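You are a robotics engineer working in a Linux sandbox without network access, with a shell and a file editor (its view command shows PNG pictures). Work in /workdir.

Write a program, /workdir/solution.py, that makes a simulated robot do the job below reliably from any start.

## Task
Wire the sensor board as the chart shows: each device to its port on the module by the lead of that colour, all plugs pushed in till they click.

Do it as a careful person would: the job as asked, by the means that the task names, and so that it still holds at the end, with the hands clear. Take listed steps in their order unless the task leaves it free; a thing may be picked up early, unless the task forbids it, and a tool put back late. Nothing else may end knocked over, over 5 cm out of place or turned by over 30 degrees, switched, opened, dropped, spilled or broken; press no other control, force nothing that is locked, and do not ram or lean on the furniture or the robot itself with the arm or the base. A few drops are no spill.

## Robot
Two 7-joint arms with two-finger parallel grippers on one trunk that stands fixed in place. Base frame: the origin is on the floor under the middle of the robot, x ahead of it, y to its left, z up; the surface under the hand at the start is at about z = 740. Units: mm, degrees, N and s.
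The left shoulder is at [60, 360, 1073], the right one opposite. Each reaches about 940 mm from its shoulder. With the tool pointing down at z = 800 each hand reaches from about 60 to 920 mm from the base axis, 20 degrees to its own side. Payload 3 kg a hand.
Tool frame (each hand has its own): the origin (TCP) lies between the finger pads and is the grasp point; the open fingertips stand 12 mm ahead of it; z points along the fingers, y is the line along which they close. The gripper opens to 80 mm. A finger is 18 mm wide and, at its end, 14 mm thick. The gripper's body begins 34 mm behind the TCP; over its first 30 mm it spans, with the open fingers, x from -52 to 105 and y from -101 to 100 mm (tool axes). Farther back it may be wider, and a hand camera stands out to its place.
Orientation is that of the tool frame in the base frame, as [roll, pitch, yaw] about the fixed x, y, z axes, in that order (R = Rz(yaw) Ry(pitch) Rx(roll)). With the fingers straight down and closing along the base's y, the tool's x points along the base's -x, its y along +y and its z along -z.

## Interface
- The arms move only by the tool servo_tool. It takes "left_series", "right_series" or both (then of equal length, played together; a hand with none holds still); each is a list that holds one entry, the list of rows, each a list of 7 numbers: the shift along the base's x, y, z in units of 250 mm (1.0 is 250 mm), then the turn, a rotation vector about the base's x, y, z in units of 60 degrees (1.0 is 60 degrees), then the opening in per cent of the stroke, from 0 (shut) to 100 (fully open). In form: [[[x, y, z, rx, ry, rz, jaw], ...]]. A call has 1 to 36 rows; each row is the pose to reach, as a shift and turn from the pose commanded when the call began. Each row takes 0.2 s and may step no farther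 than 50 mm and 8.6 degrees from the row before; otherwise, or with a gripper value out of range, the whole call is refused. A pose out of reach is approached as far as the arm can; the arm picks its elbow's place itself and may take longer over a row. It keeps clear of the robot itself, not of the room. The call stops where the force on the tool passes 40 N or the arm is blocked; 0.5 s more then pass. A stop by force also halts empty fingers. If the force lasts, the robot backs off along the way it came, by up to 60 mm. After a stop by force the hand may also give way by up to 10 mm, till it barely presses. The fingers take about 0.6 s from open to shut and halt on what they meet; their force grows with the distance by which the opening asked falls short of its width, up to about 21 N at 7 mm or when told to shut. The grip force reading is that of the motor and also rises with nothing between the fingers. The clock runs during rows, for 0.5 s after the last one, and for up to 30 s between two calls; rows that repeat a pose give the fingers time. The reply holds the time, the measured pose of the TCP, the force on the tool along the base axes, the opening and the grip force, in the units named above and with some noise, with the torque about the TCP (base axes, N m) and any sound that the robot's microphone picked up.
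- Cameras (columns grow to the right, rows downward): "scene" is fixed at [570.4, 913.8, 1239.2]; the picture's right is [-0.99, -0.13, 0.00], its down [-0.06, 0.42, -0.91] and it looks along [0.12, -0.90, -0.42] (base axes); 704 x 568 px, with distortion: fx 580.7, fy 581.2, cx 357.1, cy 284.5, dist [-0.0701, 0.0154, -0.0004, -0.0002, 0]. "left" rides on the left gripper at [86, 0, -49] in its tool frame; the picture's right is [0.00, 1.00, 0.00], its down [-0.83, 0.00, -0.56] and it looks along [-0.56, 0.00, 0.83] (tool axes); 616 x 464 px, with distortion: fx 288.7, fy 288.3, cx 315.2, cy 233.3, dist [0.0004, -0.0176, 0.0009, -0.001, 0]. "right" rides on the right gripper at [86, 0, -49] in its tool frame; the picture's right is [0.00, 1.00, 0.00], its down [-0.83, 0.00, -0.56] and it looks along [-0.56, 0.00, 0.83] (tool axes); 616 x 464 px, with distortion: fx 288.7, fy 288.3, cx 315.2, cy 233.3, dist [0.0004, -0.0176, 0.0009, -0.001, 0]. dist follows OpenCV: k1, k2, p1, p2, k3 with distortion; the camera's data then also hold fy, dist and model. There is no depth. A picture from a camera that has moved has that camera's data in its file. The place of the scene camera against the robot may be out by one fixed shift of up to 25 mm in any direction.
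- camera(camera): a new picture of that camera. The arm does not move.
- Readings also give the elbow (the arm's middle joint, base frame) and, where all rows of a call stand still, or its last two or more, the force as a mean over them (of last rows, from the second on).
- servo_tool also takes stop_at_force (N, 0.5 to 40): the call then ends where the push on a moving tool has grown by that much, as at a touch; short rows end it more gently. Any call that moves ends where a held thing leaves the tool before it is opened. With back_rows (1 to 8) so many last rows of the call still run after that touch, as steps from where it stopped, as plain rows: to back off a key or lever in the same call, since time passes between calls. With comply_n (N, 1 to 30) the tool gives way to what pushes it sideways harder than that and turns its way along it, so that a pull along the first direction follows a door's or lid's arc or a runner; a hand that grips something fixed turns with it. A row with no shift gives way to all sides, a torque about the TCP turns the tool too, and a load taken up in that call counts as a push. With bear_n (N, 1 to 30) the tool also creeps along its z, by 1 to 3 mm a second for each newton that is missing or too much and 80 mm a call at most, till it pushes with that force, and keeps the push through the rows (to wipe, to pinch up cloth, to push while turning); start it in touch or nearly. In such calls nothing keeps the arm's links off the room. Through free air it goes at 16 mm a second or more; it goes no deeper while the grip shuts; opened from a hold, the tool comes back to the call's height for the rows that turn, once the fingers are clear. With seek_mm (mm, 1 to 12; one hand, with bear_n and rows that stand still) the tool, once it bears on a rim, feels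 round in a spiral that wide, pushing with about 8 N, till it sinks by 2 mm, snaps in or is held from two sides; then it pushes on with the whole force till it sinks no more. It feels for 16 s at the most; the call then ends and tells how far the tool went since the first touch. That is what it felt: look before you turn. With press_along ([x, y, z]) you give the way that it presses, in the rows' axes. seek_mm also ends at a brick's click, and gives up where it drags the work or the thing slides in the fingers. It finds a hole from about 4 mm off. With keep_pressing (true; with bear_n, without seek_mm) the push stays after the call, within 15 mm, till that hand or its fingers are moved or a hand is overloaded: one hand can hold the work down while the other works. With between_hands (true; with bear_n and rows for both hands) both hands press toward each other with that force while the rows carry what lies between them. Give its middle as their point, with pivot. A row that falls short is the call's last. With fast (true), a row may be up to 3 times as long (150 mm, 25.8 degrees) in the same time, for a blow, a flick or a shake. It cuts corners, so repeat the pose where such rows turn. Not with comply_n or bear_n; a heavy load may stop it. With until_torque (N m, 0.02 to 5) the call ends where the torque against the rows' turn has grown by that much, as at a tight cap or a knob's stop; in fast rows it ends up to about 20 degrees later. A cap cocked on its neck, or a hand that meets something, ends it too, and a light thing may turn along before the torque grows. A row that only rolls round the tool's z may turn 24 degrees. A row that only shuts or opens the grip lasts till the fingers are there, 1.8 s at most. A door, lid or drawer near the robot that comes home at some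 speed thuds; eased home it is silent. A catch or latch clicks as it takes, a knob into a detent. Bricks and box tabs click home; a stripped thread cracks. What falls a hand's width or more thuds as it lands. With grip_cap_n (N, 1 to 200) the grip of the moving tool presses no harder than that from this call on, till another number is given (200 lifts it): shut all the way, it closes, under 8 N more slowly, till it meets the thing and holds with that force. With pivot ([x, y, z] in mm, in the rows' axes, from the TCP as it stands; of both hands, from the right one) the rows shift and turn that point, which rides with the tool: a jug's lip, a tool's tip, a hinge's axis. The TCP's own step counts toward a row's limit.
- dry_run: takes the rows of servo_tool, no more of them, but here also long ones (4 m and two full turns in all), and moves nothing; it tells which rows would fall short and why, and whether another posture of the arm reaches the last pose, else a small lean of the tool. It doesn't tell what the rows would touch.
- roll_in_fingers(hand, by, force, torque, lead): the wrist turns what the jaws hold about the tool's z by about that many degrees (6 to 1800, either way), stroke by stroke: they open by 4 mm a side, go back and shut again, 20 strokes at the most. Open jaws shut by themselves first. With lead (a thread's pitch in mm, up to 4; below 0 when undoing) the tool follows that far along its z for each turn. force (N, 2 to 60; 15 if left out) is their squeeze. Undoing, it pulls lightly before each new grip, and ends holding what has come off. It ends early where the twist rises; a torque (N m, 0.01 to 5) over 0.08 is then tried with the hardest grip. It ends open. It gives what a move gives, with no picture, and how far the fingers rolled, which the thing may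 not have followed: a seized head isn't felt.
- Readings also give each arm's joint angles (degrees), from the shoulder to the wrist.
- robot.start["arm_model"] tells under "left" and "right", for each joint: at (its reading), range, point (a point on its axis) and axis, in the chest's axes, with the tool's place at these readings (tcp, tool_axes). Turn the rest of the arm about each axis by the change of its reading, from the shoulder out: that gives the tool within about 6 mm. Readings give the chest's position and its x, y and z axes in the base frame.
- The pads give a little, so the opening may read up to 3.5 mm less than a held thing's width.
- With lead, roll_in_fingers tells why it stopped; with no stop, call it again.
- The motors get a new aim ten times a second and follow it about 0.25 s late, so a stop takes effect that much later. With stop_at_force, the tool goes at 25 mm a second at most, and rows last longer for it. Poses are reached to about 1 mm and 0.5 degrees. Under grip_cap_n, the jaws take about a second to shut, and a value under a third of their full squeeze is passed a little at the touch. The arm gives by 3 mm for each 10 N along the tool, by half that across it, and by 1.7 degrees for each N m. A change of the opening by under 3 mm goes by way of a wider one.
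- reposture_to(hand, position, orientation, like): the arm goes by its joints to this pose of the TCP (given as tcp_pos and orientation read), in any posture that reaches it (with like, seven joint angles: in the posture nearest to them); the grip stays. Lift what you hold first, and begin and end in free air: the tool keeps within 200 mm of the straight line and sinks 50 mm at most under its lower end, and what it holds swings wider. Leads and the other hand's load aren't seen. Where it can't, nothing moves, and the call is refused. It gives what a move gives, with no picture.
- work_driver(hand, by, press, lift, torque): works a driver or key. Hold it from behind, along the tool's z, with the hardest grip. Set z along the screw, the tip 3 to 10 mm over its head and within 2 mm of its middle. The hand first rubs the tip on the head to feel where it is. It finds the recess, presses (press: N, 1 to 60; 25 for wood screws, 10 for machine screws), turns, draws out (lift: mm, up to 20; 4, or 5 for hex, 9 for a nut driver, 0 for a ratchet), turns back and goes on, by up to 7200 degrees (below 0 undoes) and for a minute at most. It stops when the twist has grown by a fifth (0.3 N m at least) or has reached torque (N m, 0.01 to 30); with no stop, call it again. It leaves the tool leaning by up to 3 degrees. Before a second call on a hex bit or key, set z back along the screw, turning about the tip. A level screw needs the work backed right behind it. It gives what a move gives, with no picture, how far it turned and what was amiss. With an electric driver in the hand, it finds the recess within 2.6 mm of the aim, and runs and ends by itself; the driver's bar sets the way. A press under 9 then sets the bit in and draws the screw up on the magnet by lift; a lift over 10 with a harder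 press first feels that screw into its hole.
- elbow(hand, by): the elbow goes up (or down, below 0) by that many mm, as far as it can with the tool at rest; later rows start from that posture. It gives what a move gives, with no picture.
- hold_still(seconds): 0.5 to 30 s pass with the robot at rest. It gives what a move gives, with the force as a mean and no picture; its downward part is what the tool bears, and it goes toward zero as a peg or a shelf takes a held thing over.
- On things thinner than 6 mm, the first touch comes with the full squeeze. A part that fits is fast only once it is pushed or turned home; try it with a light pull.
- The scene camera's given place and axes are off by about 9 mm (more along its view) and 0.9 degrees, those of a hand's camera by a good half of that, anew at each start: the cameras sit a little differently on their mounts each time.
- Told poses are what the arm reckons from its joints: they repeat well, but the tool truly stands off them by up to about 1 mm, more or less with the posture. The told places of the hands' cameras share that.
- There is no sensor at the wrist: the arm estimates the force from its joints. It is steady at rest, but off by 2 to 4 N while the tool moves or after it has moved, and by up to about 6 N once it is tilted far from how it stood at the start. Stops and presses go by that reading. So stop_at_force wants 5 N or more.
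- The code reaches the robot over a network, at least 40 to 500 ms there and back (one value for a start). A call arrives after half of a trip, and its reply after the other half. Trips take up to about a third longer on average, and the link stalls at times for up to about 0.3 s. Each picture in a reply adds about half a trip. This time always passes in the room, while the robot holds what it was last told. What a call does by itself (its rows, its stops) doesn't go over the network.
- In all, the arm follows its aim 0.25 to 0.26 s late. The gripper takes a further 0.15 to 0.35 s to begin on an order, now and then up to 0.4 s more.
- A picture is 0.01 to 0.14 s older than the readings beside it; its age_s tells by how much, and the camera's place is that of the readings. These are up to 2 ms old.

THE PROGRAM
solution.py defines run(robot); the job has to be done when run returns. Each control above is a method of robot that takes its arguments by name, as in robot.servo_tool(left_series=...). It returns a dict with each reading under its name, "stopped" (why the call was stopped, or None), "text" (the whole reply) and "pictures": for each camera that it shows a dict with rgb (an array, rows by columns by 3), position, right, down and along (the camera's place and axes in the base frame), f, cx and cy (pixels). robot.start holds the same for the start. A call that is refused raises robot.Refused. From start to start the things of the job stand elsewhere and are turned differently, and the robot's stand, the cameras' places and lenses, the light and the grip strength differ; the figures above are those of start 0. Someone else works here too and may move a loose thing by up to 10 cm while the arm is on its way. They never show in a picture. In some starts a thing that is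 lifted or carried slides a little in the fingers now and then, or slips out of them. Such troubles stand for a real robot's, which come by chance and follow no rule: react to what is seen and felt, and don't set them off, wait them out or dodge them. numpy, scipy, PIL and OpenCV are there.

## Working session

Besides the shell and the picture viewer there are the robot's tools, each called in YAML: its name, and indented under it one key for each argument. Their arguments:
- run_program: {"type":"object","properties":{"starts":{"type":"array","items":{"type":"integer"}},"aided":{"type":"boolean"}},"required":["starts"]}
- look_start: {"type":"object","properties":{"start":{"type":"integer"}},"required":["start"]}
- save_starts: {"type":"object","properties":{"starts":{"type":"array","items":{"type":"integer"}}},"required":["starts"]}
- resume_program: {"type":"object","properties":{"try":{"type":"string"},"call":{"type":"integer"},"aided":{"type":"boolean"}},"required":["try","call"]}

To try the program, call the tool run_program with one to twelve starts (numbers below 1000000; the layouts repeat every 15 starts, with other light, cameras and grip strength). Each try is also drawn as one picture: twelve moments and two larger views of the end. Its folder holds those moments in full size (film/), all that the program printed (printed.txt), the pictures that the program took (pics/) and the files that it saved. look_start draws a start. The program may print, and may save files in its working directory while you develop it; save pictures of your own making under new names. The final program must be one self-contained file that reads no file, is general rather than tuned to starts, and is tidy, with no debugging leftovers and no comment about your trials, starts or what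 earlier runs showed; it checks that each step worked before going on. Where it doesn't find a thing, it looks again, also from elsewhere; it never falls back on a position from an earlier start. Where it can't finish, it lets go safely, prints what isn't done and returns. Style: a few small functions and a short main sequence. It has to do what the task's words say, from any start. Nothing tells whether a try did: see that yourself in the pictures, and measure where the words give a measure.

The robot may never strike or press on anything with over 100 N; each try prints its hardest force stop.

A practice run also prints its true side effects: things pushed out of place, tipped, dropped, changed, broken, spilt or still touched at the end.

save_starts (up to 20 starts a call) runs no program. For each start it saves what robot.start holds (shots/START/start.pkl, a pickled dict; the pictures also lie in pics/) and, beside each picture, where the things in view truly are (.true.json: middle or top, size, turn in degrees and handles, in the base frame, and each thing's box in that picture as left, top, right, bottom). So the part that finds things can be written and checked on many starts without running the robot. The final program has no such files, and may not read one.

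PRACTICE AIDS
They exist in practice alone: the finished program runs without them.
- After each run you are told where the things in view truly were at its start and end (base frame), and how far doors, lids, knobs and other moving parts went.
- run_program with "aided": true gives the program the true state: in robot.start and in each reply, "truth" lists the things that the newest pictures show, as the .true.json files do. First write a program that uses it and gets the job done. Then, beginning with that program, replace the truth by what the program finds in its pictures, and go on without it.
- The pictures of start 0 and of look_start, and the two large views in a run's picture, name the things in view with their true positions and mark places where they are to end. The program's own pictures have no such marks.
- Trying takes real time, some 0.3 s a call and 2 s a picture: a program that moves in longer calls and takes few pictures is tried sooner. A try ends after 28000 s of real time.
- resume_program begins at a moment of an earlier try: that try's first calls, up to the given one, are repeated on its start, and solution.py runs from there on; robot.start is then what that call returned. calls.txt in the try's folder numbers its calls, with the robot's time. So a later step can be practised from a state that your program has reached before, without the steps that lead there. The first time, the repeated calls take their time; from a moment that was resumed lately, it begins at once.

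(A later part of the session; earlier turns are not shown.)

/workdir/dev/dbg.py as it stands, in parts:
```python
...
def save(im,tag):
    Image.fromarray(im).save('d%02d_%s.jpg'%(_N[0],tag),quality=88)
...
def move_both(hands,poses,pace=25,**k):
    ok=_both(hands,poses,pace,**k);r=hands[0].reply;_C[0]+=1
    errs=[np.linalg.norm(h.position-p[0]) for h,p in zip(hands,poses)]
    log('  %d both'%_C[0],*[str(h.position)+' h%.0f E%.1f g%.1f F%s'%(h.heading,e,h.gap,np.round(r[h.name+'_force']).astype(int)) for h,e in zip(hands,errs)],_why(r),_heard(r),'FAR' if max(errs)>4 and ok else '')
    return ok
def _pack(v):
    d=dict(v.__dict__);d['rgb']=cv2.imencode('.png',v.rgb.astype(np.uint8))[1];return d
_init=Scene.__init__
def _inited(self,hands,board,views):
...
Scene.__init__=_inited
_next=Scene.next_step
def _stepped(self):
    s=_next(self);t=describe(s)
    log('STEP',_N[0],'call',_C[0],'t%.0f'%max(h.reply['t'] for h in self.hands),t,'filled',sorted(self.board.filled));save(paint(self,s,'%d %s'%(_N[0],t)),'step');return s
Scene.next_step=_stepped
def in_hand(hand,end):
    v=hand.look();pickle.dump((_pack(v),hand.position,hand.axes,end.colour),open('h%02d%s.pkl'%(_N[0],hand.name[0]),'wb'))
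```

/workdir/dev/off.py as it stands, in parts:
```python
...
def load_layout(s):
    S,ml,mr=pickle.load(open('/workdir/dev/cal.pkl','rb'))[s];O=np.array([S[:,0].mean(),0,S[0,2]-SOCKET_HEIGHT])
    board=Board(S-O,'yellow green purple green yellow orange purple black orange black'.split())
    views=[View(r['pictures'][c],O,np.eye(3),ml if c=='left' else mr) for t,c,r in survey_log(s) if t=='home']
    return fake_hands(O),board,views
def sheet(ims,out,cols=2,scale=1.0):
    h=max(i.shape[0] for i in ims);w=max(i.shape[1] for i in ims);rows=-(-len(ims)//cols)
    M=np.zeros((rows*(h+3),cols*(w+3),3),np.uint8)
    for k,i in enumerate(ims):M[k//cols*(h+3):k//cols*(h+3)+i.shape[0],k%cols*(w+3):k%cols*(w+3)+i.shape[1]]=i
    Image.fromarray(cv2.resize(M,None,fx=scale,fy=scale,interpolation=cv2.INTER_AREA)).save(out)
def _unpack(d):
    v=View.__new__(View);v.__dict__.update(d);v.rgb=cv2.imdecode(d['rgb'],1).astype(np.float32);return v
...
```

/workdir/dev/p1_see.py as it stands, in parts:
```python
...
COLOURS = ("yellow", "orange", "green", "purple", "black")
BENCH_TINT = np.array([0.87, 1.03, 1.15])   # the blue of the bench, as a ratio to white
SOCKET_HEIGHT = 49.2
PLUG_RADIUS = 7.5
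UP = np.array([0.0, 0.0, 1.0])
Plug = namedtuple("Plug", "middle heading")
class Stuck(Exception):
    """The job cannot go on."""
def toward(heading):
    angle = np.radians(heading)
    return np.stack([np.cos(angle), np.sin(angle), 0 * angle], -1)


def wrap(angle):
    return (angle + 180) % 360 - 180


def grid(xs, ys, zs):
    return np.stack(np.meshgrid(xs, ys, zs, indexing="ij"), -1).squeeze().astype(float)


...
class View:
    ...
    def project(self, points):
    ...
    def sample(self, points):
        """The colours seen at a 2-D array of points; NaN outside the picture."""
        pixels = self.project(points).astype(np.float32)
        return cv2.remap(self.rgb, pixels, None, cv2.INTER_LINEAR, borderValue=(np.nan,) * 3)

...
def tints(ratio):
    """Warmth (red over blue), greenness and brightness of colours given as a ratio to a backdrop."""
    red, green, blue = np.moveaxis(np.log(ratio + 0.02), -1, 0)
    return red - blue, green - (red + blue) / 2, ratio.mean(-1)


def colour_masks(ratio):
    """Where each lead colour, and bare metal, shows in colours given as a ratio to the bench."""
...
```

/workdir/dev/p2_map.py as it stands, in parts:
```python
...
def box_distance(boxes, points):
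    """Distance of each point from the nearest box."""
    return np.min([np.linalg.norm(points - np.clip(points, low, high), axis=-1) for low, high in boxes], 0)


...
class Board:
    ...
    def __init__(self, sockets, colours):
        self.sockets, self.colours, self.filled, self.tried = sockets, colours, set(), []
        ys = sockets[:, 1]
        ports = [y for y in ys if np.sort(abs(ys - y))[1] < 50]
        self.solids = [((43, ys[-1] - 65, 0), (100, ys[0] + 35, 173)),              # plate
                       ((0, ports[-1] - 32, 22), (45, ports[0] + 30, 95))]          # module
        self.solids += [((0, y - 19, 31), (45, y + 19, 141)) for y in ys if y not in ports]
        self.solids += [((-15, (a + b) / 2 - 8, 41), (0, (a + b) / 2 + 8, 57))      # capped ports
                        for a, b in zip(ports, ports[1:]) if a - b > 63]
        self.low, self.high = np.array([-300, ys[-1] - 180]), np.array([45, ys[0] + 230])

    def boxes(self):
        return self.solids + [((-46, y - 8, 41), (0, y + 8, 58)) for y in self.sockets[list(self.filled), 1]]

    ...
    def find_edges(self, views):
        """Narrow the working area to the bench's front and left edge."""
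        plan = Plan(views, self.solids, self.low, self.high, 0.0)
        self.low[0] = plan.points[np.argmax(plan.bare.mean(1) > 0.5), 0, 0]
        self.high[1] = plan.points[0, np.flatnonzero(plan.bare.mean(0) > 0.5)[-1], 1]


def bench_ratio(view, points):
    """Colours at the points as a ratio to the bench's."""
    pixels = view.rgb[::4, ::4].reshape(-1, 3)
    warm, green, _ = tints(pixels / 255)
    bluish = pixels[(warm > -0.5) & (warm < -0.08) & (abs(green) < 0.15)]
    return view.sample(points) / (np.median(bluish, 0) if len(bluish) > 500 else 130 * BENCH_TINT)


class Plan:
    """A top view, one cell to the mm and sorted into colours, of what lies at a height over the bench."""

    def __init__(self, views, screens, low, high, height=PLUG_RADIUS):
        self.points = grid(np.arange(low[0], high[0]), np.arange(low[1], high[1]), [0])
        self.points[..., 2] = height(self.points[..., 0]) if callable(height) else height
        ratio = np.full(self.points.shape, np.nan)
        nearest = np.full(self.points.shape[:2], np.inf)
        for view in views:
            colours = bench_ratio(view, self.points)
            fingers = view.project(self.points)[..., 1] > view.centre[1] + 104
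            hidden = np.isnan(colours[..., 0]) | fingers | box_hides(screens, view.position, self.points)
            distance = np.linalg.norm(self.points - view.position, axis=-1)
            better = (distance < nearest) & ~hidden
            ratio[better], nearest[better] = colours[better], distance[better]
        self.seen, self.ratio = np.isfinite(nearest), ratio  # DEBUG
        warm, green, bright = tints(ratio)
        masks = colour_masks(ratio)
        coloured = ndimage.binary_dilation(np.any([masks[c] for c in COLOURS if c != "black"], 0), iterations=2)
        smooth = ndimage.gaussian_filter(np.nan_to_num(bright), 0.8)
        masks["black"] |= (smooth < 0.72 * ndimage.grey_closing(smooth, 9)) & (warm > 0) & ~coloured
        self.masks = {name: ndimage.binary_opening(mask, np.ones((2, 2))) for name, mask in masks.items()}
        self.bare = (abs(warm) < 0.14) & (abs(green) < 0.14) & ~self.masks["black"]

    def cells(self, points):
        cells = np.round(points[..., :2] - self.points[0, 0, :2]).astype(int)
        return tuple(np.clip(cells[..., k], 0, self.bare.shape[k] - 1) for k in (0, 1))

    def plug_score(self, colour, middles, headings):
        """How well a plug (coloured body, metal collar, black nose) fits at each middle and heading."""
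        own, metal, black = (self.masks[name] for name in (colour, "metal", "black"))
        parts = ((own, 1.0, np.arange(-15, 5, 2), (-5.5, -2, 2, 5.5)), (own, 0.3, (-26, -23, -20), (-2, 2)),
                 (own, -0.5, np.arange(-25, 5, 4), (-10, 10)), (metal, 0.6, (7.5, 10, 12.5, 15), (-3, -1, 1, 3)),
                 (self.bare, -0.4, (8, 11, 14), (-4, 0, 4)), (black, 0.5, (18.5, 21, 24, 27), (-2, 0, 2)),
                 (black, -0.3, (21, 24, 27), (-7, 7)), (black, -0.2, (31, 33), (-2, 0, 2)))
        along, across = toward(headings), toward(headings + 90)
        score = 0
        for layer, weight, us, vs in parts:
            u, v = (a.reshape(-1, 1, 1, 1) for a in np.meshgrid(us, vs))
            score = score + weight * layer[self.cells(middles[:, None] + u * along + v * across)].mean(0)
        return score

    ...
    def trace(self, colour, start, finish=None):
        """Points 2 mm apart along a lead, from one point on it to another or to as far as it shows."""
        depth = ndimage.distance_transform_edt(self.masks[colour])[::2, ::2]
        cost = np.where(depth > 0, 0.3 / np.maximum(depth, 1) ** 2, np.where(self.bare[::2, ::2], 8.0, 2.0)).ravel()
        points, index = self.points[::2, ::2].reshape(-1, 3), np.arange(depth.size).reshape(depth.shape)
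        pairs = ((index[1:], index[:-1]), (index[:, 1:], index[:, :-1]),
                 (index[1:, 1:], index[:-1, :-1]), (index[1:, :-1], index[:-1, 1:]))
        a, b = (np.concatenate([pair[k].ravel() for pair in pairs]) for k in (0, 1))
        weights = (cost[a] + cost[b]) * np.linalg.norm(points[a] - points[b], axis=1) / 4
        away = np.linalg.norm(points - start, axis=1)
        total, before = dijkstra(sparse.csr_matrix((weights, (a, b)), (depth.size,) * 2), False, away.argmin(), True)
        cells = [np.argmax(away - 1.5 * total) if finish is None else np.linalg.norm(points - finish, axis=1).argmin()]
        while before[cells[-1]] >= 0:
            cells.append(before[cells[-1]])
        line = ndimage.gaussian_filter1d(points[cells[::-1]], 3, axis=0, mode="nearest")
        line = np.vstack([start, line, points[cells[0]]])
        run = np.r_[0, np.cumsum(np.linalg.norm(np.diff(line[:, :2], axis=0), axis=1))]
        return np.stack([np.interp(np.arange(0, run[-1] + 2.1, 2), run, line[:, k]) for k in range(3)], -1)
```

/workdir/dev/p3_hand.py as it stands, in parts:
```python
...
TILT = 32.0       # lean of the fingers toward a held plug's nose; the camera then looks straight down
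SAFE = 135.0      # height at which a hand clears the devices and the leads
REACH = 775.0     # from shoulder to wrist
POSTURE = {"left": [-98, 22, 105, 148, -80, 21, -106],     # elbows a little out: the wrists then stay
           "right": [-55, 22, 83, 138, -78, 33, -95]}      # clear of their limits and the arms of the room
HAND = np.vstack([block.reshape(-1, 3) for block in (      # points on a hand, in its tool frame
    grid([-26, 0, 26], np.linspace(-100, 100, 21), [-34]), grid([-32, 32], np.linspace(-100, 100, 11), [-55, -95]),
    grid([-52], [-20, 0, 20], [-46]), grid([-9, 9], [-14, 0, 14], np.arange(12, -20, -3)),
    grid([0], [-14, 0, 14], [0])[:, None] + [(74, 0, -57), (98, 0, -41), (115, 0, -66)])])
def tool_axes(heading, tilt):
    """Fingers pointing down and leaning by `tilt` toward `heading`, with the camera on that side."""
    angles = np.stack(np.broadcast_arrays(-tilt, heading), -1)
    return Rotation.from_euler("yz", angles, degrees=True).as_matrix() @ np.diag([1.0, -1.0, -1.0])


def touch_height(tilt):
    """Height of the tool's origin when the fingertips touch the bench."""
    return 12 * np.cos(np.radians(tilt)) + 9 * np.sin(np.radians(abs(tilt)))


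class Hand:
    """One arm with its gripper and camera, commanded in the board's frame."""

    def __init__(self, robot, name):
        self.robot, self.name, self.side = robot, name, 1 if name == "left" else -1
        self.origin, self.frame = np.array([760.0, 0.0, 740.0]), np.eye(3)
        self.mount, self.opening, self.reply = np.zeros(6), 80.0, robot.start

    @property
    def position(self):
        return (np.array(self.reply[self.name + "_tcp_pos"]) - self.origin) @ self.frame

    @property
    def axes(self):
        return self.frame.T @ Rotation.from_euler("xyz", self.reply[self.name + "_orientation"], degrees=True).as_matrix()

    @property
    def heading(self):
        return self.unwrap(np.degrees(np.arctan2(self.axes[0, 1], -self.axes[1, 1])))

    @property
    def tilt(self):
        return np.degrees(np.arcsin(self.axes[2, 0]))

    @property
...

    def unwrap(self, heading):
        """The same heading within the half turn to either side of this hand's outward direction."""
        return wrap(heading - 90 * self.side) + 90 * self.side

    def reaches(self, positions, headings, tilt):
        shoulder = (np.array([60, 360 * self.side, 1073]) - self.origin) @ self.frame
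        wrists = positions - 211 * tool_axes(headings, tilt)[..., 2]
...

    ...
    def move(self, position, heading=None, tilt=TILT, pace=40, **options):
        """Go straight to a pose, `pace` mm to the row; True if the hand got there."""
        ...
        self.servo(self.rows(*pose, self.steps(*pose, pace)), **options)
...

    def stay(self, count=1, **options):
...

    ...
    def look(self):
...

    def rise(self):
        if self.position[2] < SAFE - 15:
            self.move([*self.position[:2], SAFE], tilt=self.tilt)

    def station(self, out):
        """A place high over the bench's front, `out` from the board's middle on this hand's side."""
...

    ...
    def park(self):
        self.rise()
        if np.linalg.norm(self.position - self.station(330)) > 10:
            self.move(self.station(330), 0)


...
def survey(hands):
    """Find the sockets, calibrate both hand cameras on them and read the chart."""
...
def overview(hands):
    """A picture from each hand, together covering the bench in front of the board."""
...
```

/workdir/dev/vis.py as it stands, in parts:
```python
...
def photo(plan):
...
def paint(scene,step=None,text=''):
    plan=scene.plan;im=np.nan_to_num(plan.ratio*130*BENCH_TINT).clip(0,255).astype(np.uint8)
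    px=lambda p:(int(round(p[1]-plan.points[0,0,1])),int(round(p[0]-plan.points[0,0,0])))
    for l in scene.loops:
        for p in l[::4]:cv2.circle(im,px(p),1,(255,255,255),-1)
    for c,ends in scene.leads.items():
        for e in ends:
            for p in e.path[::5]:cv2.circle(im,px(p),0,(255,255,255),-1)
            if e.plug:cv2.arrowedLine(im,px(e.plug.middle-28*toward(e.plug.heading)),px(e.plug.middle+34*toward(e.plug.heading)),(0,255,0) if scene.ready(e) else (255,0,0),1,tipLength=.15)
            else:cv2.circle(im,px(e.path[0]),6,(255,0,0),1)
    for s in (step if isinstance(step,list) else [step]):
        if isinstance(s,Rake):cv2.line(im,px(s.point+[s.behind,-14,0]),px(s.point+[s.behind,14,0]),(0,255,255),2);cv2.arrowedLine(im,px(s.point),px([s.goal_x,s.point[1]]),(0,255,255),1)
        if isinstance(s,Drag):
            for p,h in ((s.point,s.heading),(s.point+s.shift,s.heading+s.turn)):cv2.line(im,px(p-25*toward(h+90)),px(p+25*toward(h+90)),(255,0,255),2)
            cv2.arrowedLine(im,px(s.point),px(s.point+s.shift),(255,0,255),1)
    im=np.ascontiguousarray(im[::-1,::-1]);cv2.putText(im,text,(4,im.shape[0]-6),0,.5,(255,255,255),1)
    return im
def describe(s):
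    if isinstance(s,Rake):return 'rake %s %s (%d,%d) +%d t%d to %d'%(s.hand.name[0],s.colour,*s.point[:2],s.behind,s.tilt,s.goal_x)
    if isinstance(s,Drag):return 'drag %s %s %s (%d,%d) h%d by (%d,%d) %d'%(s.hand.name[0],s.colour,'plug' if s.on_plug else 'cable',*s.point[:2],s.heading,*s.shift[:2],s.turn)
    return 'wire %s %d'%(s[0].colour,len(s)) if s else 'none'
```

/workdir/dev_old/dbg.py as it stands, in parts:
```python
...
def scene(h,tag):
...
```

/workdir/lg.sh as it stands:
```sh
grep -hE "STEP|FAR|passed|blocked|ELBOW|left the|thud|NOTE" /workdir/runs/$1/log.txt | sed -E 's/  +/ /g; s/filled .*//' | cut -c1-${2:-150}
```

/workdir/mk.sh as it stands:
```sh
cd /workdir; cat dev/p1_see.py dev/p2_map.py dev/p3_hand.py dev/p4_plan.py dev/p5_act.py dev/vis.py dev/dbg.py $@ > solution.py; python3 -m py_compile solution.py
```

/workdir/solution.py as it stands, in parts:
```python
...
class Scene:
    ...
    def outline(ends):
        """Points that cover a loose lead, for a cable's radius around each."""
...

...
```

View /workdir/v/a.png

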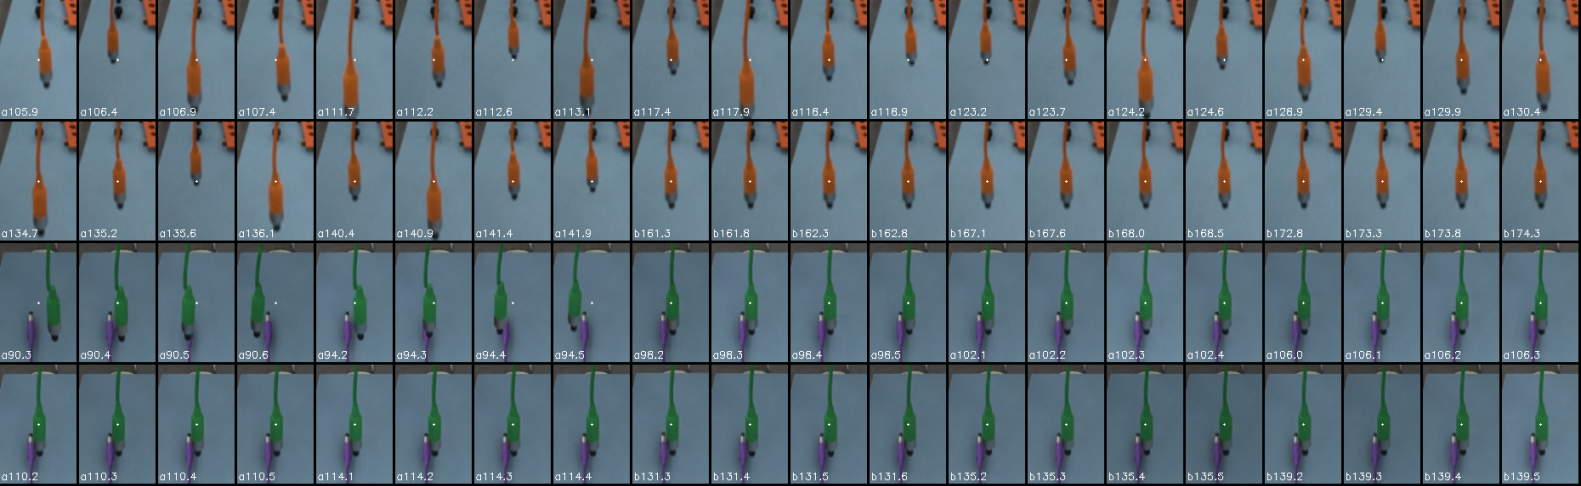

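```bash
cd /workdir; rm -rf dev_old2; cp -r dev dev_old2; python3 - <<'EOF'
s=open('dev/p2_map.py').read()
s=s.replace('''        self.sockets, self.colours, self.filled, self.tried = sockets, colours, set(), []
''','''        self.sockets, self.colours, self.tried = sockets, colours, []
        self.filled = {}        # socket: how far its plug stands out of its seat
''')
s=s.replace('''        self.low[0] = plan.points[np.argmax(plan.bare.mean(1) > 0.5), 0, 0]
        self.high[1] = plan.points[0, np.flatnonzero(plan.bare.mean(0) > 0.5)[-1], 1]
''','''        self.low[0] = plan.points[np.argmax(plan.masks["bare"].mean(1) > 0.5), 0, 0] + 2
        self.high[1] = plan.points[0, -1 - np.argmax(plan.masks["bare"].mean(0)[::-1] > 0.5), 1] - 2

    def inspect(self, views):
        """Check that the plugs are still in their sockets, by where each one's coloured body ends."""
        plan = Plan(views, self.solids, (-52, self.low[1]), (2, self.high[1]), SOCKET_HEIGHT + 7)
        for k in list(self.filled):
            strip = grid(np.arange(-50, 0), self.sockets[k, 1] + np.arange(-4, 5), [0])
            body = plan.masks[self.colours[k]][plan.cells(strip)].mean(1)
            fit = np.convolve(body, np.r_[-np.ones(6), np.ones(18)], "valid") / 18
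            self.filled[k] = 21.5 - fit.argmax()
            self.fits = getattr(self, 'fits', {}); self.fits[k] = round(fit.max(), 2)  # DEBUG
            if fit.max() < 0.35:
                del self.filled[k]

    def faulty(self):
        """A socket whose plug stands out, or whose lead is not plugged in at its other end."""
        return next((k for k, out in self.filled.items()
                     if out > 5 or not all(j in self.filled for j in self.pair(self.colours[k]))), None)
''')
a=s.index('def bench_ratio');b=s.index('class Plan')
s=s[:a]+'''def bench_colour(view):
    pixels = view.rgb[::4, ::4].reshape(-1, 3)
    warm, green, _ = tints(pixels / 255)
    bluish = pixels[(warm > -0.5) & (warm < -0.08) & (abs(green) < 0.15)]
    return np.median(bluish, 0) if len(bluish) > 500 else 130 * BENCH_TINT


def sort_colours(ratio):
    """Masks of the lead colours, of metal and of bare bench in a picture given as a ratio to the bench."""
    warm, green, bright = tints(ratio)
    masks = colour_masks(ratio)
    coloured = ndimage.binary_dilation(np.any([masks[c] for c in COLOURS if c != "black"], 0), iterations=2)
    smooth = ndimage.gaussian_filter(np.nan_to_num(bright), 0.8)
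    masks["black"] |= (smooth < 0.72 * ndimage.grey_closing(smooth, 9)) & (warm > 0) & ~coloured
    masks = {name: ndimage.binary_opening(mask, np.ones((2, 2))) for name, mask in masks.items()}
    return masks | {"bare": (abs(warm) < 0.14) & (abs(green) < 0.14) & ~masks["black"]}


def hanging_score(view, masks, colour, middles):
    """How well a plug that hangs nose down fits the view at each middle."""
    parts = ((colour, 1.0, 7.5, (-14, -10, -6, -2, 1, 4), (-6, -3, 3, 6)), (colour, 0.3, 2.5, (-42, -34, -26, -22), (-1, 1)),
             (colour, -0.5, 0, (-14, -6, 2, 10), (-9.5, 9.5)), (colour, -0.3, 0, (-32, -28, -24), (-7, 7)),
             (colour, -0.4, 7.5, (8, 10, 13), (-4, 0, 4)), ("bare", -0.4, 7.5, (10, 13, 16), (-5, 0, 5)),
             ("black", 0.3, 4, (25, 27), (-2, 2)), ("black", -0.3, 0, (35, 37), (-2, 2)))
    facing = (view.position - middles.mean(0)) * [1, 1, 0]
    facing /= np.linalg.norm(facing)
    score = 0
    for name, weight, radius, downs, sides in parts:
        down, side = (a.reshape(-1, 1, 1) for a in np.meshgrid(downs, sides))
        skin = side * np.cross(UP, facing) - down * UP + np.sqrt(np.maximum(radius ** 2 - side ** 2, 0)) * facing
        pixels = np.moveaxis(view.project(middles + skin)[..., ::-1], -1, 0)
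        score = score + weight * ndimage.map_coordinates(masks[name].astype(float), pixels, order=1).mean(0)
    return score


def hanging_plug(views, colour, middle):
    """The middle of a plug that hangs near a point; None unless all views show it at the same place."""
    masks = [sort_colours(view.rgb / bench_colour(view)) for view in views]
    for across, along in ((np.arange(-21, 22, 3), np.arange(-45, 46, 3)), (np.arange(-4, 4.1, 0.5),) * 2):
        middles = middle + grid(across, along, along).reshape(-1, 3)
        scores = np.array([hanging_score(view, mask, colour, middles) for view, mask in zip(views, masks)])
        best = scores.mean(0) >= scores.mean(0).max() - 0.02
        middle = middles[best].mean(0)
    log('  hanging', colour, middle, np.round(scores[:, best].mean(1) * 100), np.round(scores.max(1) * 100))  # DEBUG
    return middle if scores[:, best].mean() > 0.95 else None


'''+s[b:]
s=s.replace("colours = bench_ratio(view, self.points)","colours = view.sample(self.points) / bench_colour(view)")
a=s.index('        warm, green, bright = tints(ratio)',s.index('class Plan'));b=s.index('    def cells')
s=s[:a]+'''        self.masks = sort_colours(ratio)

'''+s[b:]
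s=s.replace("self.bare.shape[k]","self.points.shape[k]")
s=s.replace('own, metal, black = (self.masks[name] for name in (colour, "metal", "black"))','own, metal, black, bare = (self.masks[name] for name in (colour, "metal", "black", "bare"))')
s=s.replace("(self.bare, -0.4,","(bare, -0.4,")
s=s.replace('''        depth = ndimage.distance_transform_edt(self.masks[colour])[::2, ::2]
        cost = np.where(depth > 0, 0.3 / np.maximum(depth, 1) ** 2, np.where(self.bare[::2, ::2], 8.0, 2.0)).ravel()''','''        depth, bare = ndimage.distance_transform_edt(self.masks[colour])[::2, ::2], self.masks["bare"][::2, ::2]
        cost = np.where(depth > 0, 0.3 / np.maximum(depth, 1) ** 2, np.where(bare, 8.0, 2.0)).ravel()''')
assert 'self.bare' not in s
open('dev/p2_map.py','w').write(s)

s=open('dev/p3_hand.py').read()
s=s.replace("SAFE = 135.0      # height at which a hand clears the devices and the leads","SAFE = 165.0      # height at which a hand clears the board and the leads")
s=s.replace('''        if self.position[2] < SAFE - 15:''','''        if self.position[2] < SAFE - 5:''')
s=s.replace('''        if np.linalg.norm(self.position - self.station(330)) > 10:
            self.move(self.station(330), 0)''','''        aside = self.station(315 - 15 * self.side)
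        if np.linalg.norm(self.position - aside) > 10:
            self.move(aside, 0)''')
s=s.replace('''    def rise(self):''','''    def look_at(self, point, heading, tilt, distance):
        """A picture with the point in its middle."""
        self.move(point - tool_axes(heading, tilt) @ (CAMERA + distance * SIGHT), heading, tilt)
        return self.look()

    def rise(self):''')
s=s.replace('''POSTURE = {''','''CAMERA, SIGHT = np.array([86, 0, -49]), np.array([-0.56, 0, 0.83])      # in the tool frame
POSTURE = {''')
s=s.replace('''    def unwrap(self''','''    @property
    def has_plug(self):
        return self.opening == 0 and 11 < self.gap < 16

    @property
    def has_lead(self):
        return self.opening == 0 and 0.8 < self.gap < 16

    def unwrap(self''')
open('dev/p3_hand.py','w').write(s)
EOF
cat > dev/p4_plan.py <<'EOF'


# ---------------------------------------------------------------- choosing the next step

SPAN = 465.0      # between the middles of a straight lead's plugs
DROP = 427.0      # from a hand that holds one plug down to the middle of the other, hanging free
JAWS = 22.0       # opening with which the fingers come down on a plug or a cable

End = namedtuple("End", "colour plug path hidden")      # the path starts at this end, `hidden` short of its plug
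Rake = namedtuple("Rake", "hand colour point behind tilt goal_x")
Hold = namedtuple("Hold", "hand colour point heading on_plug drop")


def loop_height(x):
    """About how high a lead stands over the bench once it is plugged in."""
    return np.interp(x, [-220, -60], [15, SOCKET_HEIGHT])


def outward(path):
    """Heading of a path, at each of its points, toward its start."""
    ahead = ndimage.gaussian_filter1d(path, 4, axis=0, order=1, mode="nearest")
    return np.degrees(np.arctan2(-ahead[:, 1], -ahead[:, 0]))


def patch(point, heading, along, across):
    """Points laid out along and across a heading."""
    u, v = (a.reshape(-1, 1) for a in np.meshgrid(along, across))
    return point + u * toward(heading) + v * toward(heading + 90)


def distance(points, lines):
    """Distance over the bench from each point to the nearest of the lines."""
    return cKDTree(np.vstack([np.full((1, 3), 1e4), *lines])[:, :2]).query(points[..., :2])[0]


def cheapest(options):
    """The step with the least cost among (cost, step) pairs."""
    return min(options, key=lambda option: option[0], default=(0, None))[1]


class Scene:
    """The leads as they lie at one moment, and what the hands can do with them."""

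    def __init__(self, hands, board, views):
        self.hands, self.board = hands, board
        self.plan = Plan(views, board.boxes(), board.low, board.high, 4.0)
        raised = Plan(views, board.solids, board.low, board.high, loop_height)
        self.loops, self.ends, self.outlines = [], [], {}
        for colour in COLOURS:
            tails = [board.sockets[k] + [-46, 0, 0] for k in board.pair(colour) if k in board.filled]
            if tails:
                self.loops.append(raised.trace(colour, *tails))
            else:
                self.add_loose(colour)

    def add_loose(self, colour):
        """Find a lead on the bench: its two ends, and points that cover it for a cable's radius around each."""
        plugs = self.plan.plugs(colour)[:2]
        known = [plug.middle for plug in plugs]
        if not known:
            blobs, count = ndimage.label(self.plan.masks[colour])
            if not count:
                return
            cells = self.plan.points[blobs == np.bincount(blobs.ravel())[1:].argmax() + 1]
            known = [self.plan.trace(colour, cells[len(cells) // 2])[-1]]
        path = self.plan.trace(colour, *known)
        hidden = max(SPAN - 2 * len(path), 0) / max(2 - len(plugs), 1)
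        for plug, line in zip(plugs + [None, None], (path, path[::-1])):
            self.ends.append(End(colour, plug, line, 0 if plug else hidden))
        self.outlines[colour] = np.vstack([path] + [patch(*plug, np.arange(-24, 27, 3), (-5, 0, 5)) for plug in plugs])

    def covered(self, colour):
        """How many other loose leads lie over a lead: where two cross, the lower one's colour is broken."""
        def broken(one, by):
            cells, near = self.plan.cells(self.outlines[one]), distance(self.outlines[one], [self.outlines[by]]) < 4
            return (~self.plan.masks[one][cells] & self.plan.masks[by][cells] & near).sum()
        return sum(broken(colour, other) > broken(other, colour) for other in self.outlines if other != colour)

    def room(self, colour, points):
        """Free space between the points and the nearest other lead."""
        loose = [outline for other, outline in self.outlines.items() if other != colour]
        return min(distance(points, loose).min() - 2.5, distance(points, self.loops).min() - 5)

    def clear(self, hand, point, heading, tilt, margin=2.5):
        """Whether the hand can stand with its fingertips on the bench at this point."""
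        position = point * [1, 1, 0] + touch_height(tilt) * UP
        on_bench = (point[:2] > self.board.low + [10, 20]).all() and point[1] < self.board.high[1] - 15
        return on_bench and hand.reaches(position, heading, tilt) \
            and box_distance(self.board.boxes(), position + HAND @ tool_axes(heading, tilt).T).min() > margin

    def bother(self, hand, point):
        """A cost for reaching over to the other hand's side, and for a spot that has been tried before."""
        over = max(hand.side * (60 - point[1]), 0)
        tried = sum(np.linalg.norm(point[:2] - spot[:2]) < 15 for spot in self.board.tried)
        return over * (1 + over / 50) + 150 * tried

    def holds(self, end):
        """The ways, with their costs, to take a lead at this end: by the plug, or else by the cable."""
        headings = outward(end.path)
        spots = [(end.path[k], headings[k], end.hidden + 2 * k) for k in range(6, len(end.path) - 6, 3)]
        spots = [spot for spot in spots if 44 <= spot[2] <= 170] + ([(*end.plug, 0)] if end.plug else [])
        for (point, heading, run), hand in product(spots, self.hands):
            grip, tilt = (point, 0) if run else (point - 9 * toward(heading), TILT)
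            room = self.room(end.colour, patch(grip + (run == 0) * 2 * toward(heading), heading,
                                               np.arange(-10, 11, 5), np.linspace(-1, 1, 13) * (JAWS / 2 + 14)))
            if room > 0 and grip[0] < -55 and self.clear(hand, grip, heading, tilt):
                cost = (200 + run / 3) * (run > 0) + 12 * max(7 - room, 0) + self.bother(hand, point)
                yield cost, Hold(hand, end.colour, point, hand.unwrap(heading), run == 0, SPAN - run if run else DROP)

    def track(self, point, length):
        """Points from this one toward the robot, as far as a finger can go without straining a wired loop."""
        track = point + np.arange(0, length, 4)[:, None] * [-1, 0, 0]
        for loop in self.loops:
            taut = np.linalg.norm(track[:, None, :2] - loop[[0, -1], :2], axis=-1).sum(-1) > SPAN - 100
            track = track[np.cumsum((np.cumsum(distance(track, [loop]) < 20) > 0) & taut) == 0]
        return track

    def rakes(self, end, goal_x):
        """The ways, with their costs, to draw an end toward the robot with a fingertip set behind it."""
        own = self.outlines[end.colour]
        others = [outline for colour, outline in self.outlines.items() if colour != end.colour]
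        for k in range(0, min(len(end.path), 120), 3):
            point = end.path[k]
            track = self.track(point, max(point[0] - goal_x, 30))
            if len(track) < 5 or track[-1, 0] < self.board.low[0] + 40:
                continue
            edge = own[(abs(own[:, 1] - point[1]) < 15) & (abs(own[:, 0] - point[0]) < 30), 0].max() + 9 * (k < 20)
            cost = abs(end.hidden + 2 * k - 55) + 2 * max(track[-1, 0] - goal_x, 0) + len(track) \
                + 80 * sum((distance(track, [line]) < 14).any() for line in others) \
                + 40 * sum((distance(track, [line]) < 20).any() for line in self.loops)
            for hand, tilt, behind in product(self.hands, (TILT, 45), (11, 8, 6)):
                tip = np.array([edge + behind, point[1], 0])
                if self.clear(hand, tip - [2, 0, 0], 0, tilt, 0.7):
                    tight = 25 * max(4 - self.room(end.colour, patch(tip, 0, (0, 3), np.arange(-14, 15, 4))), 0)
                    yield (cost + tight + 2 * (tilt - TILT) + 8 * (11 - behind) + self.bother(hand, point),
                           Rake(hand, end.colour, point, tip[0] - point[0], tilt, track[-1, 0] + edge - point[0] + 6))

    def next_step(self):
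        """A Rake, a Hold, or None if nothing can be done.

        Leads that lie close to the board are raked out first, as seated plugs would bar the way to them.
        Then the hindmost lead that can be taken goes first, unless it lies under another.
        """
        depth = {colour: np.percentile(outline[:, 0], 20) for colour, outline in self.outlines.items()}
        under = {colour: 250 * self.covered(colour) for colour in self.outlines}
        return cheapest((cost + 2 * depth[end.colour], rake) for end in self.ends if depth[end.colour] > -62
                        for cost, rake in self.rakes(end, -90) if cost < 600) \
            or cheapest((cost + under[end.colour] - depth[end.colour] / 2, hold) for end in self.ends
                        for cost, hold in self.holds(end) if cost < 500) \
            or cheapest((cost + under[end.colour] + depth[end.colour], rake) for end in self.ends
                        for cost, rake in self.rakes(end, -170))
EOF
cat > dev/p5_act.py <<'EOF'


# ---------------------------------------------------------------- doing it

GRIP = 9.0        # from a held plug's middle back to the tool's origin ...
SAG = 8.4         # ... and from its axis up to the tool's origin
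SEATED = -17.0    # x of the middle of a plug that has clicked in
HANG = 150.0      # height at which a hanging plug is caught


def look_closely(hand, board, point, heading, height):
    """A plan of the surroundings of a point, from straight above it."""
    hand.rise()
    hand.move([*(point - 45 * toward(heading))[:2], SAFE], heading)
    low, high = np.maximum(point[:2] - 65, board.low), np.minimum(point[:2] + 65, board.high)
    return Plan([hand.look()], board.boxes(), low, high, height)


def find_plug(hand, board, colour, point, heading):
    """The plug that was seen at this point, as it lies now; None if it has gone."""
    plugs = look_closely(hand, board, point, heading, PLUG_RADIUS).plugs(colour)
    return next((plug for plug in plugs if np.linalg.norm(plug.middle - point) < 9), None)


def find_cable(hand, board, colour, point, heading):
    """The cable's middle and its heading near this point; None if it has gone."""
    plan = look_closely(hand, board, point, heading, 2.5)
    cells = plan.points[plan.masks[colour] & (np.linalg.norm(plan.points - point, axis=-1) < 13)]
    if len(cells) > 30:
        along = np.linalg.svd(cells - cells.mean(0), full_matrices=False)[2][0]
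        return Plug(cells.mean(0), heading + wrap(2 * (np.degrees(np.arctan2(along[1], along[0])) - heading)) / 2)


def touch_bench(hand, tilt):
    """Lower the fingers onto the bench; False if something else is under them."""
    level = touch_height(tilt)
    spot = [*hand.position[:2], level - 4]
    for _ in range(2):
        hand.move(spot, tilt=tilt, pace=1.5, stop_at_force=6)
        if hand.position[2] < level + 2.2:
            return hand.move(hand.position + 0.7 * UP, tilt=tilt)
    return False


def rake(board, step):
    """Set the shut fingers behind a lead and draw it toward the robot."""
    hand, point, tilt = step.hand, step.point, step.tilt
    hand.opening = 0.0
    cable = find_cable(hand, board, step.colour, point, 0)
    if cable is None:
        return
    x, y, level = cable.middle[0] + step.behind - 2, point[1], touch_height(tilt)
    back = np.clip(x + 52, 0, 22)
    if all(hand.move([x - back, y, z], 0, tilt) for z in (120, level + 22)):
        hand.move([x, y, level + np.clip(-8 - x, 1, 17)], 0, tilt, pace=3, stop_at_force=6)
        touch_bench(hand, tilt)
        hand.move([step.goal_x - 2, y, hand.position[2] + 0.5], 0, TILT, pace=5, stop_at_force=8)
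        hand.move(hand.position + [np.clip(-70 - hand.position[0], -15, 12), 0, 25], pace=10)


def take(board, step):
    """Close the fingers on a plug or a cable that lies on the bench."""
    hand, tilt = step.hand, TILT * step.on_plug
    hand.opening = JAWS
    found = (find_plug if step.on_plug else find_cable)(hand, board, step.colour, step.point, step.heading)
    if found is None:
        return
    point, heading = found.middle - GRIP * step.on_plug * toward(found.heading), hand.unwrap(found.heading)
    if all(hand.move([*point[:2], z], heading, tilt) for z in (SAFE, touch_height(tilt) + 18)) and touch_bench(hand, tilt):
        hand.grip(0)
        if not (hand.has_plug if step.on_plug else hand.has_lead and hand.gap < 6.5):
            hand.grip(JAWS)


def let_go(hand):
    """Open the fingers and take the hand out of the way."""
    if hand.has_lead:
        hand.grip(28)
        hand.move(hand.position + [-15, 0, 80], tilt=hand.tilt)
    hand.park()


def hoist(hand, drop):
    """Pull a held lead out from under the others and let it hang; returns about where its lower plug is."""
    spot = np.array([-140, 20 + 250 * hand.side, 0])
    if hand.position[2] < 185:
        hand.move([*hand.position[:2], 190], tilt=hand.tilt, pace=15)
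    # The plug's nose rests on the bench for a moment and then leaves it slowly, which stops its swing.
    for height, pace in ((HANG, 12), (10, 15), (46, 1.5), (HANG, 15)):
        if hand.has_lead:
            hand.move(spot + (drop + height) * UP, 90 * hand.side, pace=pace)
    return spot + [0, -hand.side * (68 if hand.has_plug else 36), HANG]


def catch(holder, catcher, colour, drop):
    """Hang a lead from one hand, take its lower plug with the other and bring the hands level."""
    heading, tilt = 90 * catcher.side, TILT - 90
    guess = hoist(holder, drop)
    if not holder.has_lead:
        return
    catcher.opening = 50.0
    views = [catcher.look_at(guess, heading + turn, lean, 210) for turn, lean in ((30, -13), (-30, -13), (0, tilt))]
    keep('c', (colour, guess, [_pack(v) for v in views]))  # DEBUG
    middle = hanging_plug(views, colour, guess)
    if middle is None:
        return
    if all(catcher.move(middle + GRIP * UP + back * toward(heading), heading, tilt, pace=15) for back in (50, SAG)):
        catcher.grip(0)
    if catcher.has_plug:
        move_both([holder, catcher], [([-160, 20 + holder.side * 60 + hand.side * 0.42 * drop, 220], 60 * hand.side)
                                      for hand in (holder, catcher)], pace=20)
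    else:
        catcher.grip(50)
        catcher.move(catcher.position + 90 * toward(heading), tilt=tilt)


def put_down(hand):
    """Lay a hanging lead along the bench."""
    hand.move([-160, 60 + 80 * hand.side, 470], 90 * hand.side, pace=15)
    hand.move([-160, 60 + 370 * hand.side, 45], pace=15)


def plug_in(hand, socket):
    """Push the held plug into a socket; True once it has clicked."""
    hand.move(socket + [-100, 0, 70], 0, pace=25)
    in_hand(hand)  # DEBUG
    for lift in (0, -3, 3):
        if not hand.has_plug or not hand.move(socket + [-57, 0, SAG + lift], 0, pace=15):
            break
        hand.move(socket + [-44, 0, SAG + lift], 0, pace=4, stop_at_force=8)
        hand.stay(4, bear_n=15, seek_mm=5, press_along=[1, 0, 0])
        if "snap" in hand.reply["text"].partition("heard")[2]:
            return True
    hand.move(socket + [-80, 0, SAG], 0, pace=8)
    return False


def plug_both(hands, board, colour):
    """Plug in the two held ends of a lead, the one farther from the board's middle first."""
    jobs = sorted(zip(hands, board.pair(colour)), key=lambda job: -abs(board.sockets[job[1], 1] - board.sockets[:, 1].mean()))
    (first, k), (second, _) = jobs
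    y = board.sockets[k, 1]
    move_both([first, second], [([-180, y, 170], 0), ([-180, y + 280 * second.side, 170], 10 * second.side)])
    for hand, k in jobs:
        clicked = all(hand.has_plug or j in board.filled for hand, j in jobs) and plug_in(hand, board.sockets[k])
        if not clicked:
            break
        board.filled[k] = 0
        let_go(hand)
    if hand.has_plug and all(other.has_plug for other in hands):
        let_go(hand)


def wire(hands, board, colour, drop):
    """With a lead in one hand, get a plug into each hand and plug both in; a plug that is lost is caught again."""
    for _ in range(4):
        catcher, holder = sorted(hands, key=lambda hand: (hand.has_plug, hand.has_lead))
        if not holder.has_lead or any(k in board.filled for k in board.pair(colour)):
            break
        let_go(catcher)
        catch(holder, catcher, colour, DROP if holder.has_plug else drop)
        if holder.has_plug and catcher.has_plug:
            plug_both(hands, board, colour)
    for hand in sorted(hands, key=lambda hand: hand.has_lead):
        if hand.has_lead and hand.position[2] > 300:
            put_down(hand)
        let_go(hand)


def mend(hands, board, k):
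    """Take a plug out of its socket, and plug it in again or, if its other end is loose, wire the whole lead anew."""
    pair = board.pair(board.colours[k])
    hand = hands[pair.index(k)]
    hands[1 - pair.index(k)].park()
    hand.opening = 28.0
    grip = board.sockets[k] + [SEATED - GRIP - max(board.filled.pop(k) - 2, 0), 0, SAG]
    if hand.move(grip + [-15, 0, 90], 0) and hand.move(grip, pace=5, stop_at_force=8):
        hand.grip(0)
    hand.move(hand.position + [-40, 0, 0], pace=5)
    if not any(j in board.filled for j in pair):
        wire(hands, board, board.colours[k], DROP)
    elif plug_in(hand, board.sockets[k]):
        board.filled[k] = 0
    let_go(hand)


def work(hands, board):
    """Look, take one step and look again, until a look shows every plug in its socket."""
    for _ in range(30):
        views = overview(hands)
        board.inspect(views)
        inspected(hands, board, views)  # DEBUG
        if board.faulty() is not None:
            mend(hands, board, board.faulty())
            continue
        if len(board.filled) == len(board.sockets):
            return
        step = Scene(hands, board, views).next_step()
        if step is None:
            raise Stuck("no loose lead can be reached")
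        board.tried.append(step.point)
        hands[1 - hands.index(step.hand)].park()
        if isinstance(step, Rake):
            rake(board, step)
        else:
            take(board, step)
            wire(hands, board, step.colour, step.drop)
    raise Stuck("too many attempts failed")


def run(robot):
    hands = [Hand(robot, "left"), Hand(robot, "right")]
    board = survey(hands)
    board.find_edges(overview(hands))
    try:
        work(hands, board)
    except Stuck as reason:
        print("not done:", reason, sorted(set(range(10)) - set(board.filled)))
EOF
python3 - <<'EOF'
s=open('/workdir/dev/vis.py').read()
a=s.index("    for c,ends in scene.leads");b=s.index("    im=np.ascontiguousarray")
s=s[:a]+'''    for e in scene.ends:
        for p in e.path[::6]:cv2.circle(im,px(p),0,(255,255,255),-1)
        if e.plug:cv2.arrowedLine(im,px(e.plug.middle-28*toward(e.plug.heading)),px(e.plug.middle+34*toward(e.plug.heading)),(0,255,0),1,tipLength=.15)
        else:cv2.circle(im,px(e.path[0]),6,(255,0,0),1)
    s=step
    if isinstance(s,Rake):cv2.line(im,px(s.point+[s.behind,-14,0]),px(s.point+[s.behind,14,0]),(0,255,255),2);cv2.arrowedLine(im,px(s.point),px([s.goal_x,s.point[1]]),(0,255,255),1)
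    if isinstance(s,Hold):cv2.line(im,px(s.point-25*toward(s.heading+90)),px(s.point+25*toward(s.heading+90)),(255,0,255),3)
'''+s[b:]
a=s.index("    if isinstance(s,Drag):return")
s=s[:a]+'''    if isinstance(s,Hold):return 'hold %s %s %s (%d,%d) h%d d%d'%(s.hand.name[0],s.colour,'plug' if s.on_plug else 'cable',*s.point[:2],s.heading,s.drop)
    return 'none'
def log(*a):print(*a)
'''
open('/workdir/dev/vis.py','w').write(s)
s=open('/workdir/dev/dbg.py').read()
a=s.index("_init=Scene.__init__");b=s.index("_next=Scene.next_step")
s=s[:a]+'''def inspected(hands,board,views):
    _N[0]+=1
    pickle.dump((dict(board.__dict__),[(h.origin,h.frame,h.mount) for h in hands],[_pack(v) for v in views]),open('s%02d.pkl'%_N[0],'wb'))
    log('LOOK',_N[0],'call',_C[0],' '.join('%d:%.0f/%.1f'%(k,board.filled.get(k,99),f) for k,f in sorted(getattr(board,'fits',{}).items())))
    if board.faulty() is not None or len(board.filled)==10:
        t='mend %s'%board.faulty() if board.faulty() is not None else 'DONE t%.0f'%hands[0].reply['t'];log('STEP',_N[0],t)
        im=np.ascontiguousarray(photo(Plan(views,[((900,0,0),(901,1,1))],board.low,board.high,loop_height)));cv2.putText(im,'%d %s'%(_N[0],t),(4,im.shape[0]-6),0,.5,(255,255,255),1);save(im,'step')
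'''+s[b:]
a=s.index("def in_hand")
s=s[:a]+'''def keep(tag,data):pickle.dump(data,open('%s%02d_%03d.pkl'%(tag,_N[0],_C[0]),'wb'))
def in_hand(hand):
    v=hand.look();keep('h',(_pack(v),hand.position,hand.axes,hand.name))
'''
s=s.replace("t,'filled',sorted(self.board.filled))","t)")
open('/workdir/dev/dbg.py','w').write(s)
EOF
sed -i 's/ELBOW|left the|thud|NOTE/ELBOW|left the|thud|pop|NOTE|hanging/' lg.sh
sh mk.sh; cat > dev/t22.py <<'EOF'
exec(open('dev/off.py').read())
ims=[]
for s in range(15):
    hands,board,views=load_layout(s);board.find_edges(views);t=time.time()
    sc=Scene(hands,board,views);st=sc.next_step();ims.append(paint(sc,st,'%d %s'%(s,describe(st))));print(s,'%.1f'%(time.time()-t),end='; ')
sheet(ims,'v/a.png',3,.53)
for f in sorted(glob.glob('runs/015*/hang.pkl')):
    shots,c,n,pos,ax=pickle.load(open(f,'rb'));s=1 if n=='left' else -1
    p=pos+[0,-s*68,-427.5];t=time.time();print(p,hanging_plug([_unpack(d) for t,tt,d in shots if t in 'bcd'],c,p),time.time()-t)
EOF
python3 dev/t22.py
```

```text
0 2.3; 1 2.3; 2 2.5; 3 2.6; 4 2.3; 5 2.5; 6 2.8; 7 2.2; 8 2.8; 9 2.4; 10 2.4; 11 2.5; 12 2.7; 13 3.0; 14 2.5;   hanging orange [-148.1 -215.7  172.5] [ 63. -40. 147.] [ 76. -27. 159.]
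[-149.1 -172.5  172.5] None 0.3987288475036621
  hanging orange [-151.4 -170.4  172.1] [ 84.  94. 127.] [ 89.  95. 131.]
[-150.4 -171.5  172.2] [-151.4 -170.4  172.1] 0.39463305473327637
  hanging green [-148.5  226.1  170.7] [-40.  71. 146.] [-40.  85. 149.]
[-150.3  211.   172.4] None 0.4062776565551758
  hanging purple [-147.2  205.   172.2] [112.  89. 118.] [122.  98. 145.]
[-149.8  211.5  171.6] [-147.2  205.   172.2] 0.39882636070251465
```

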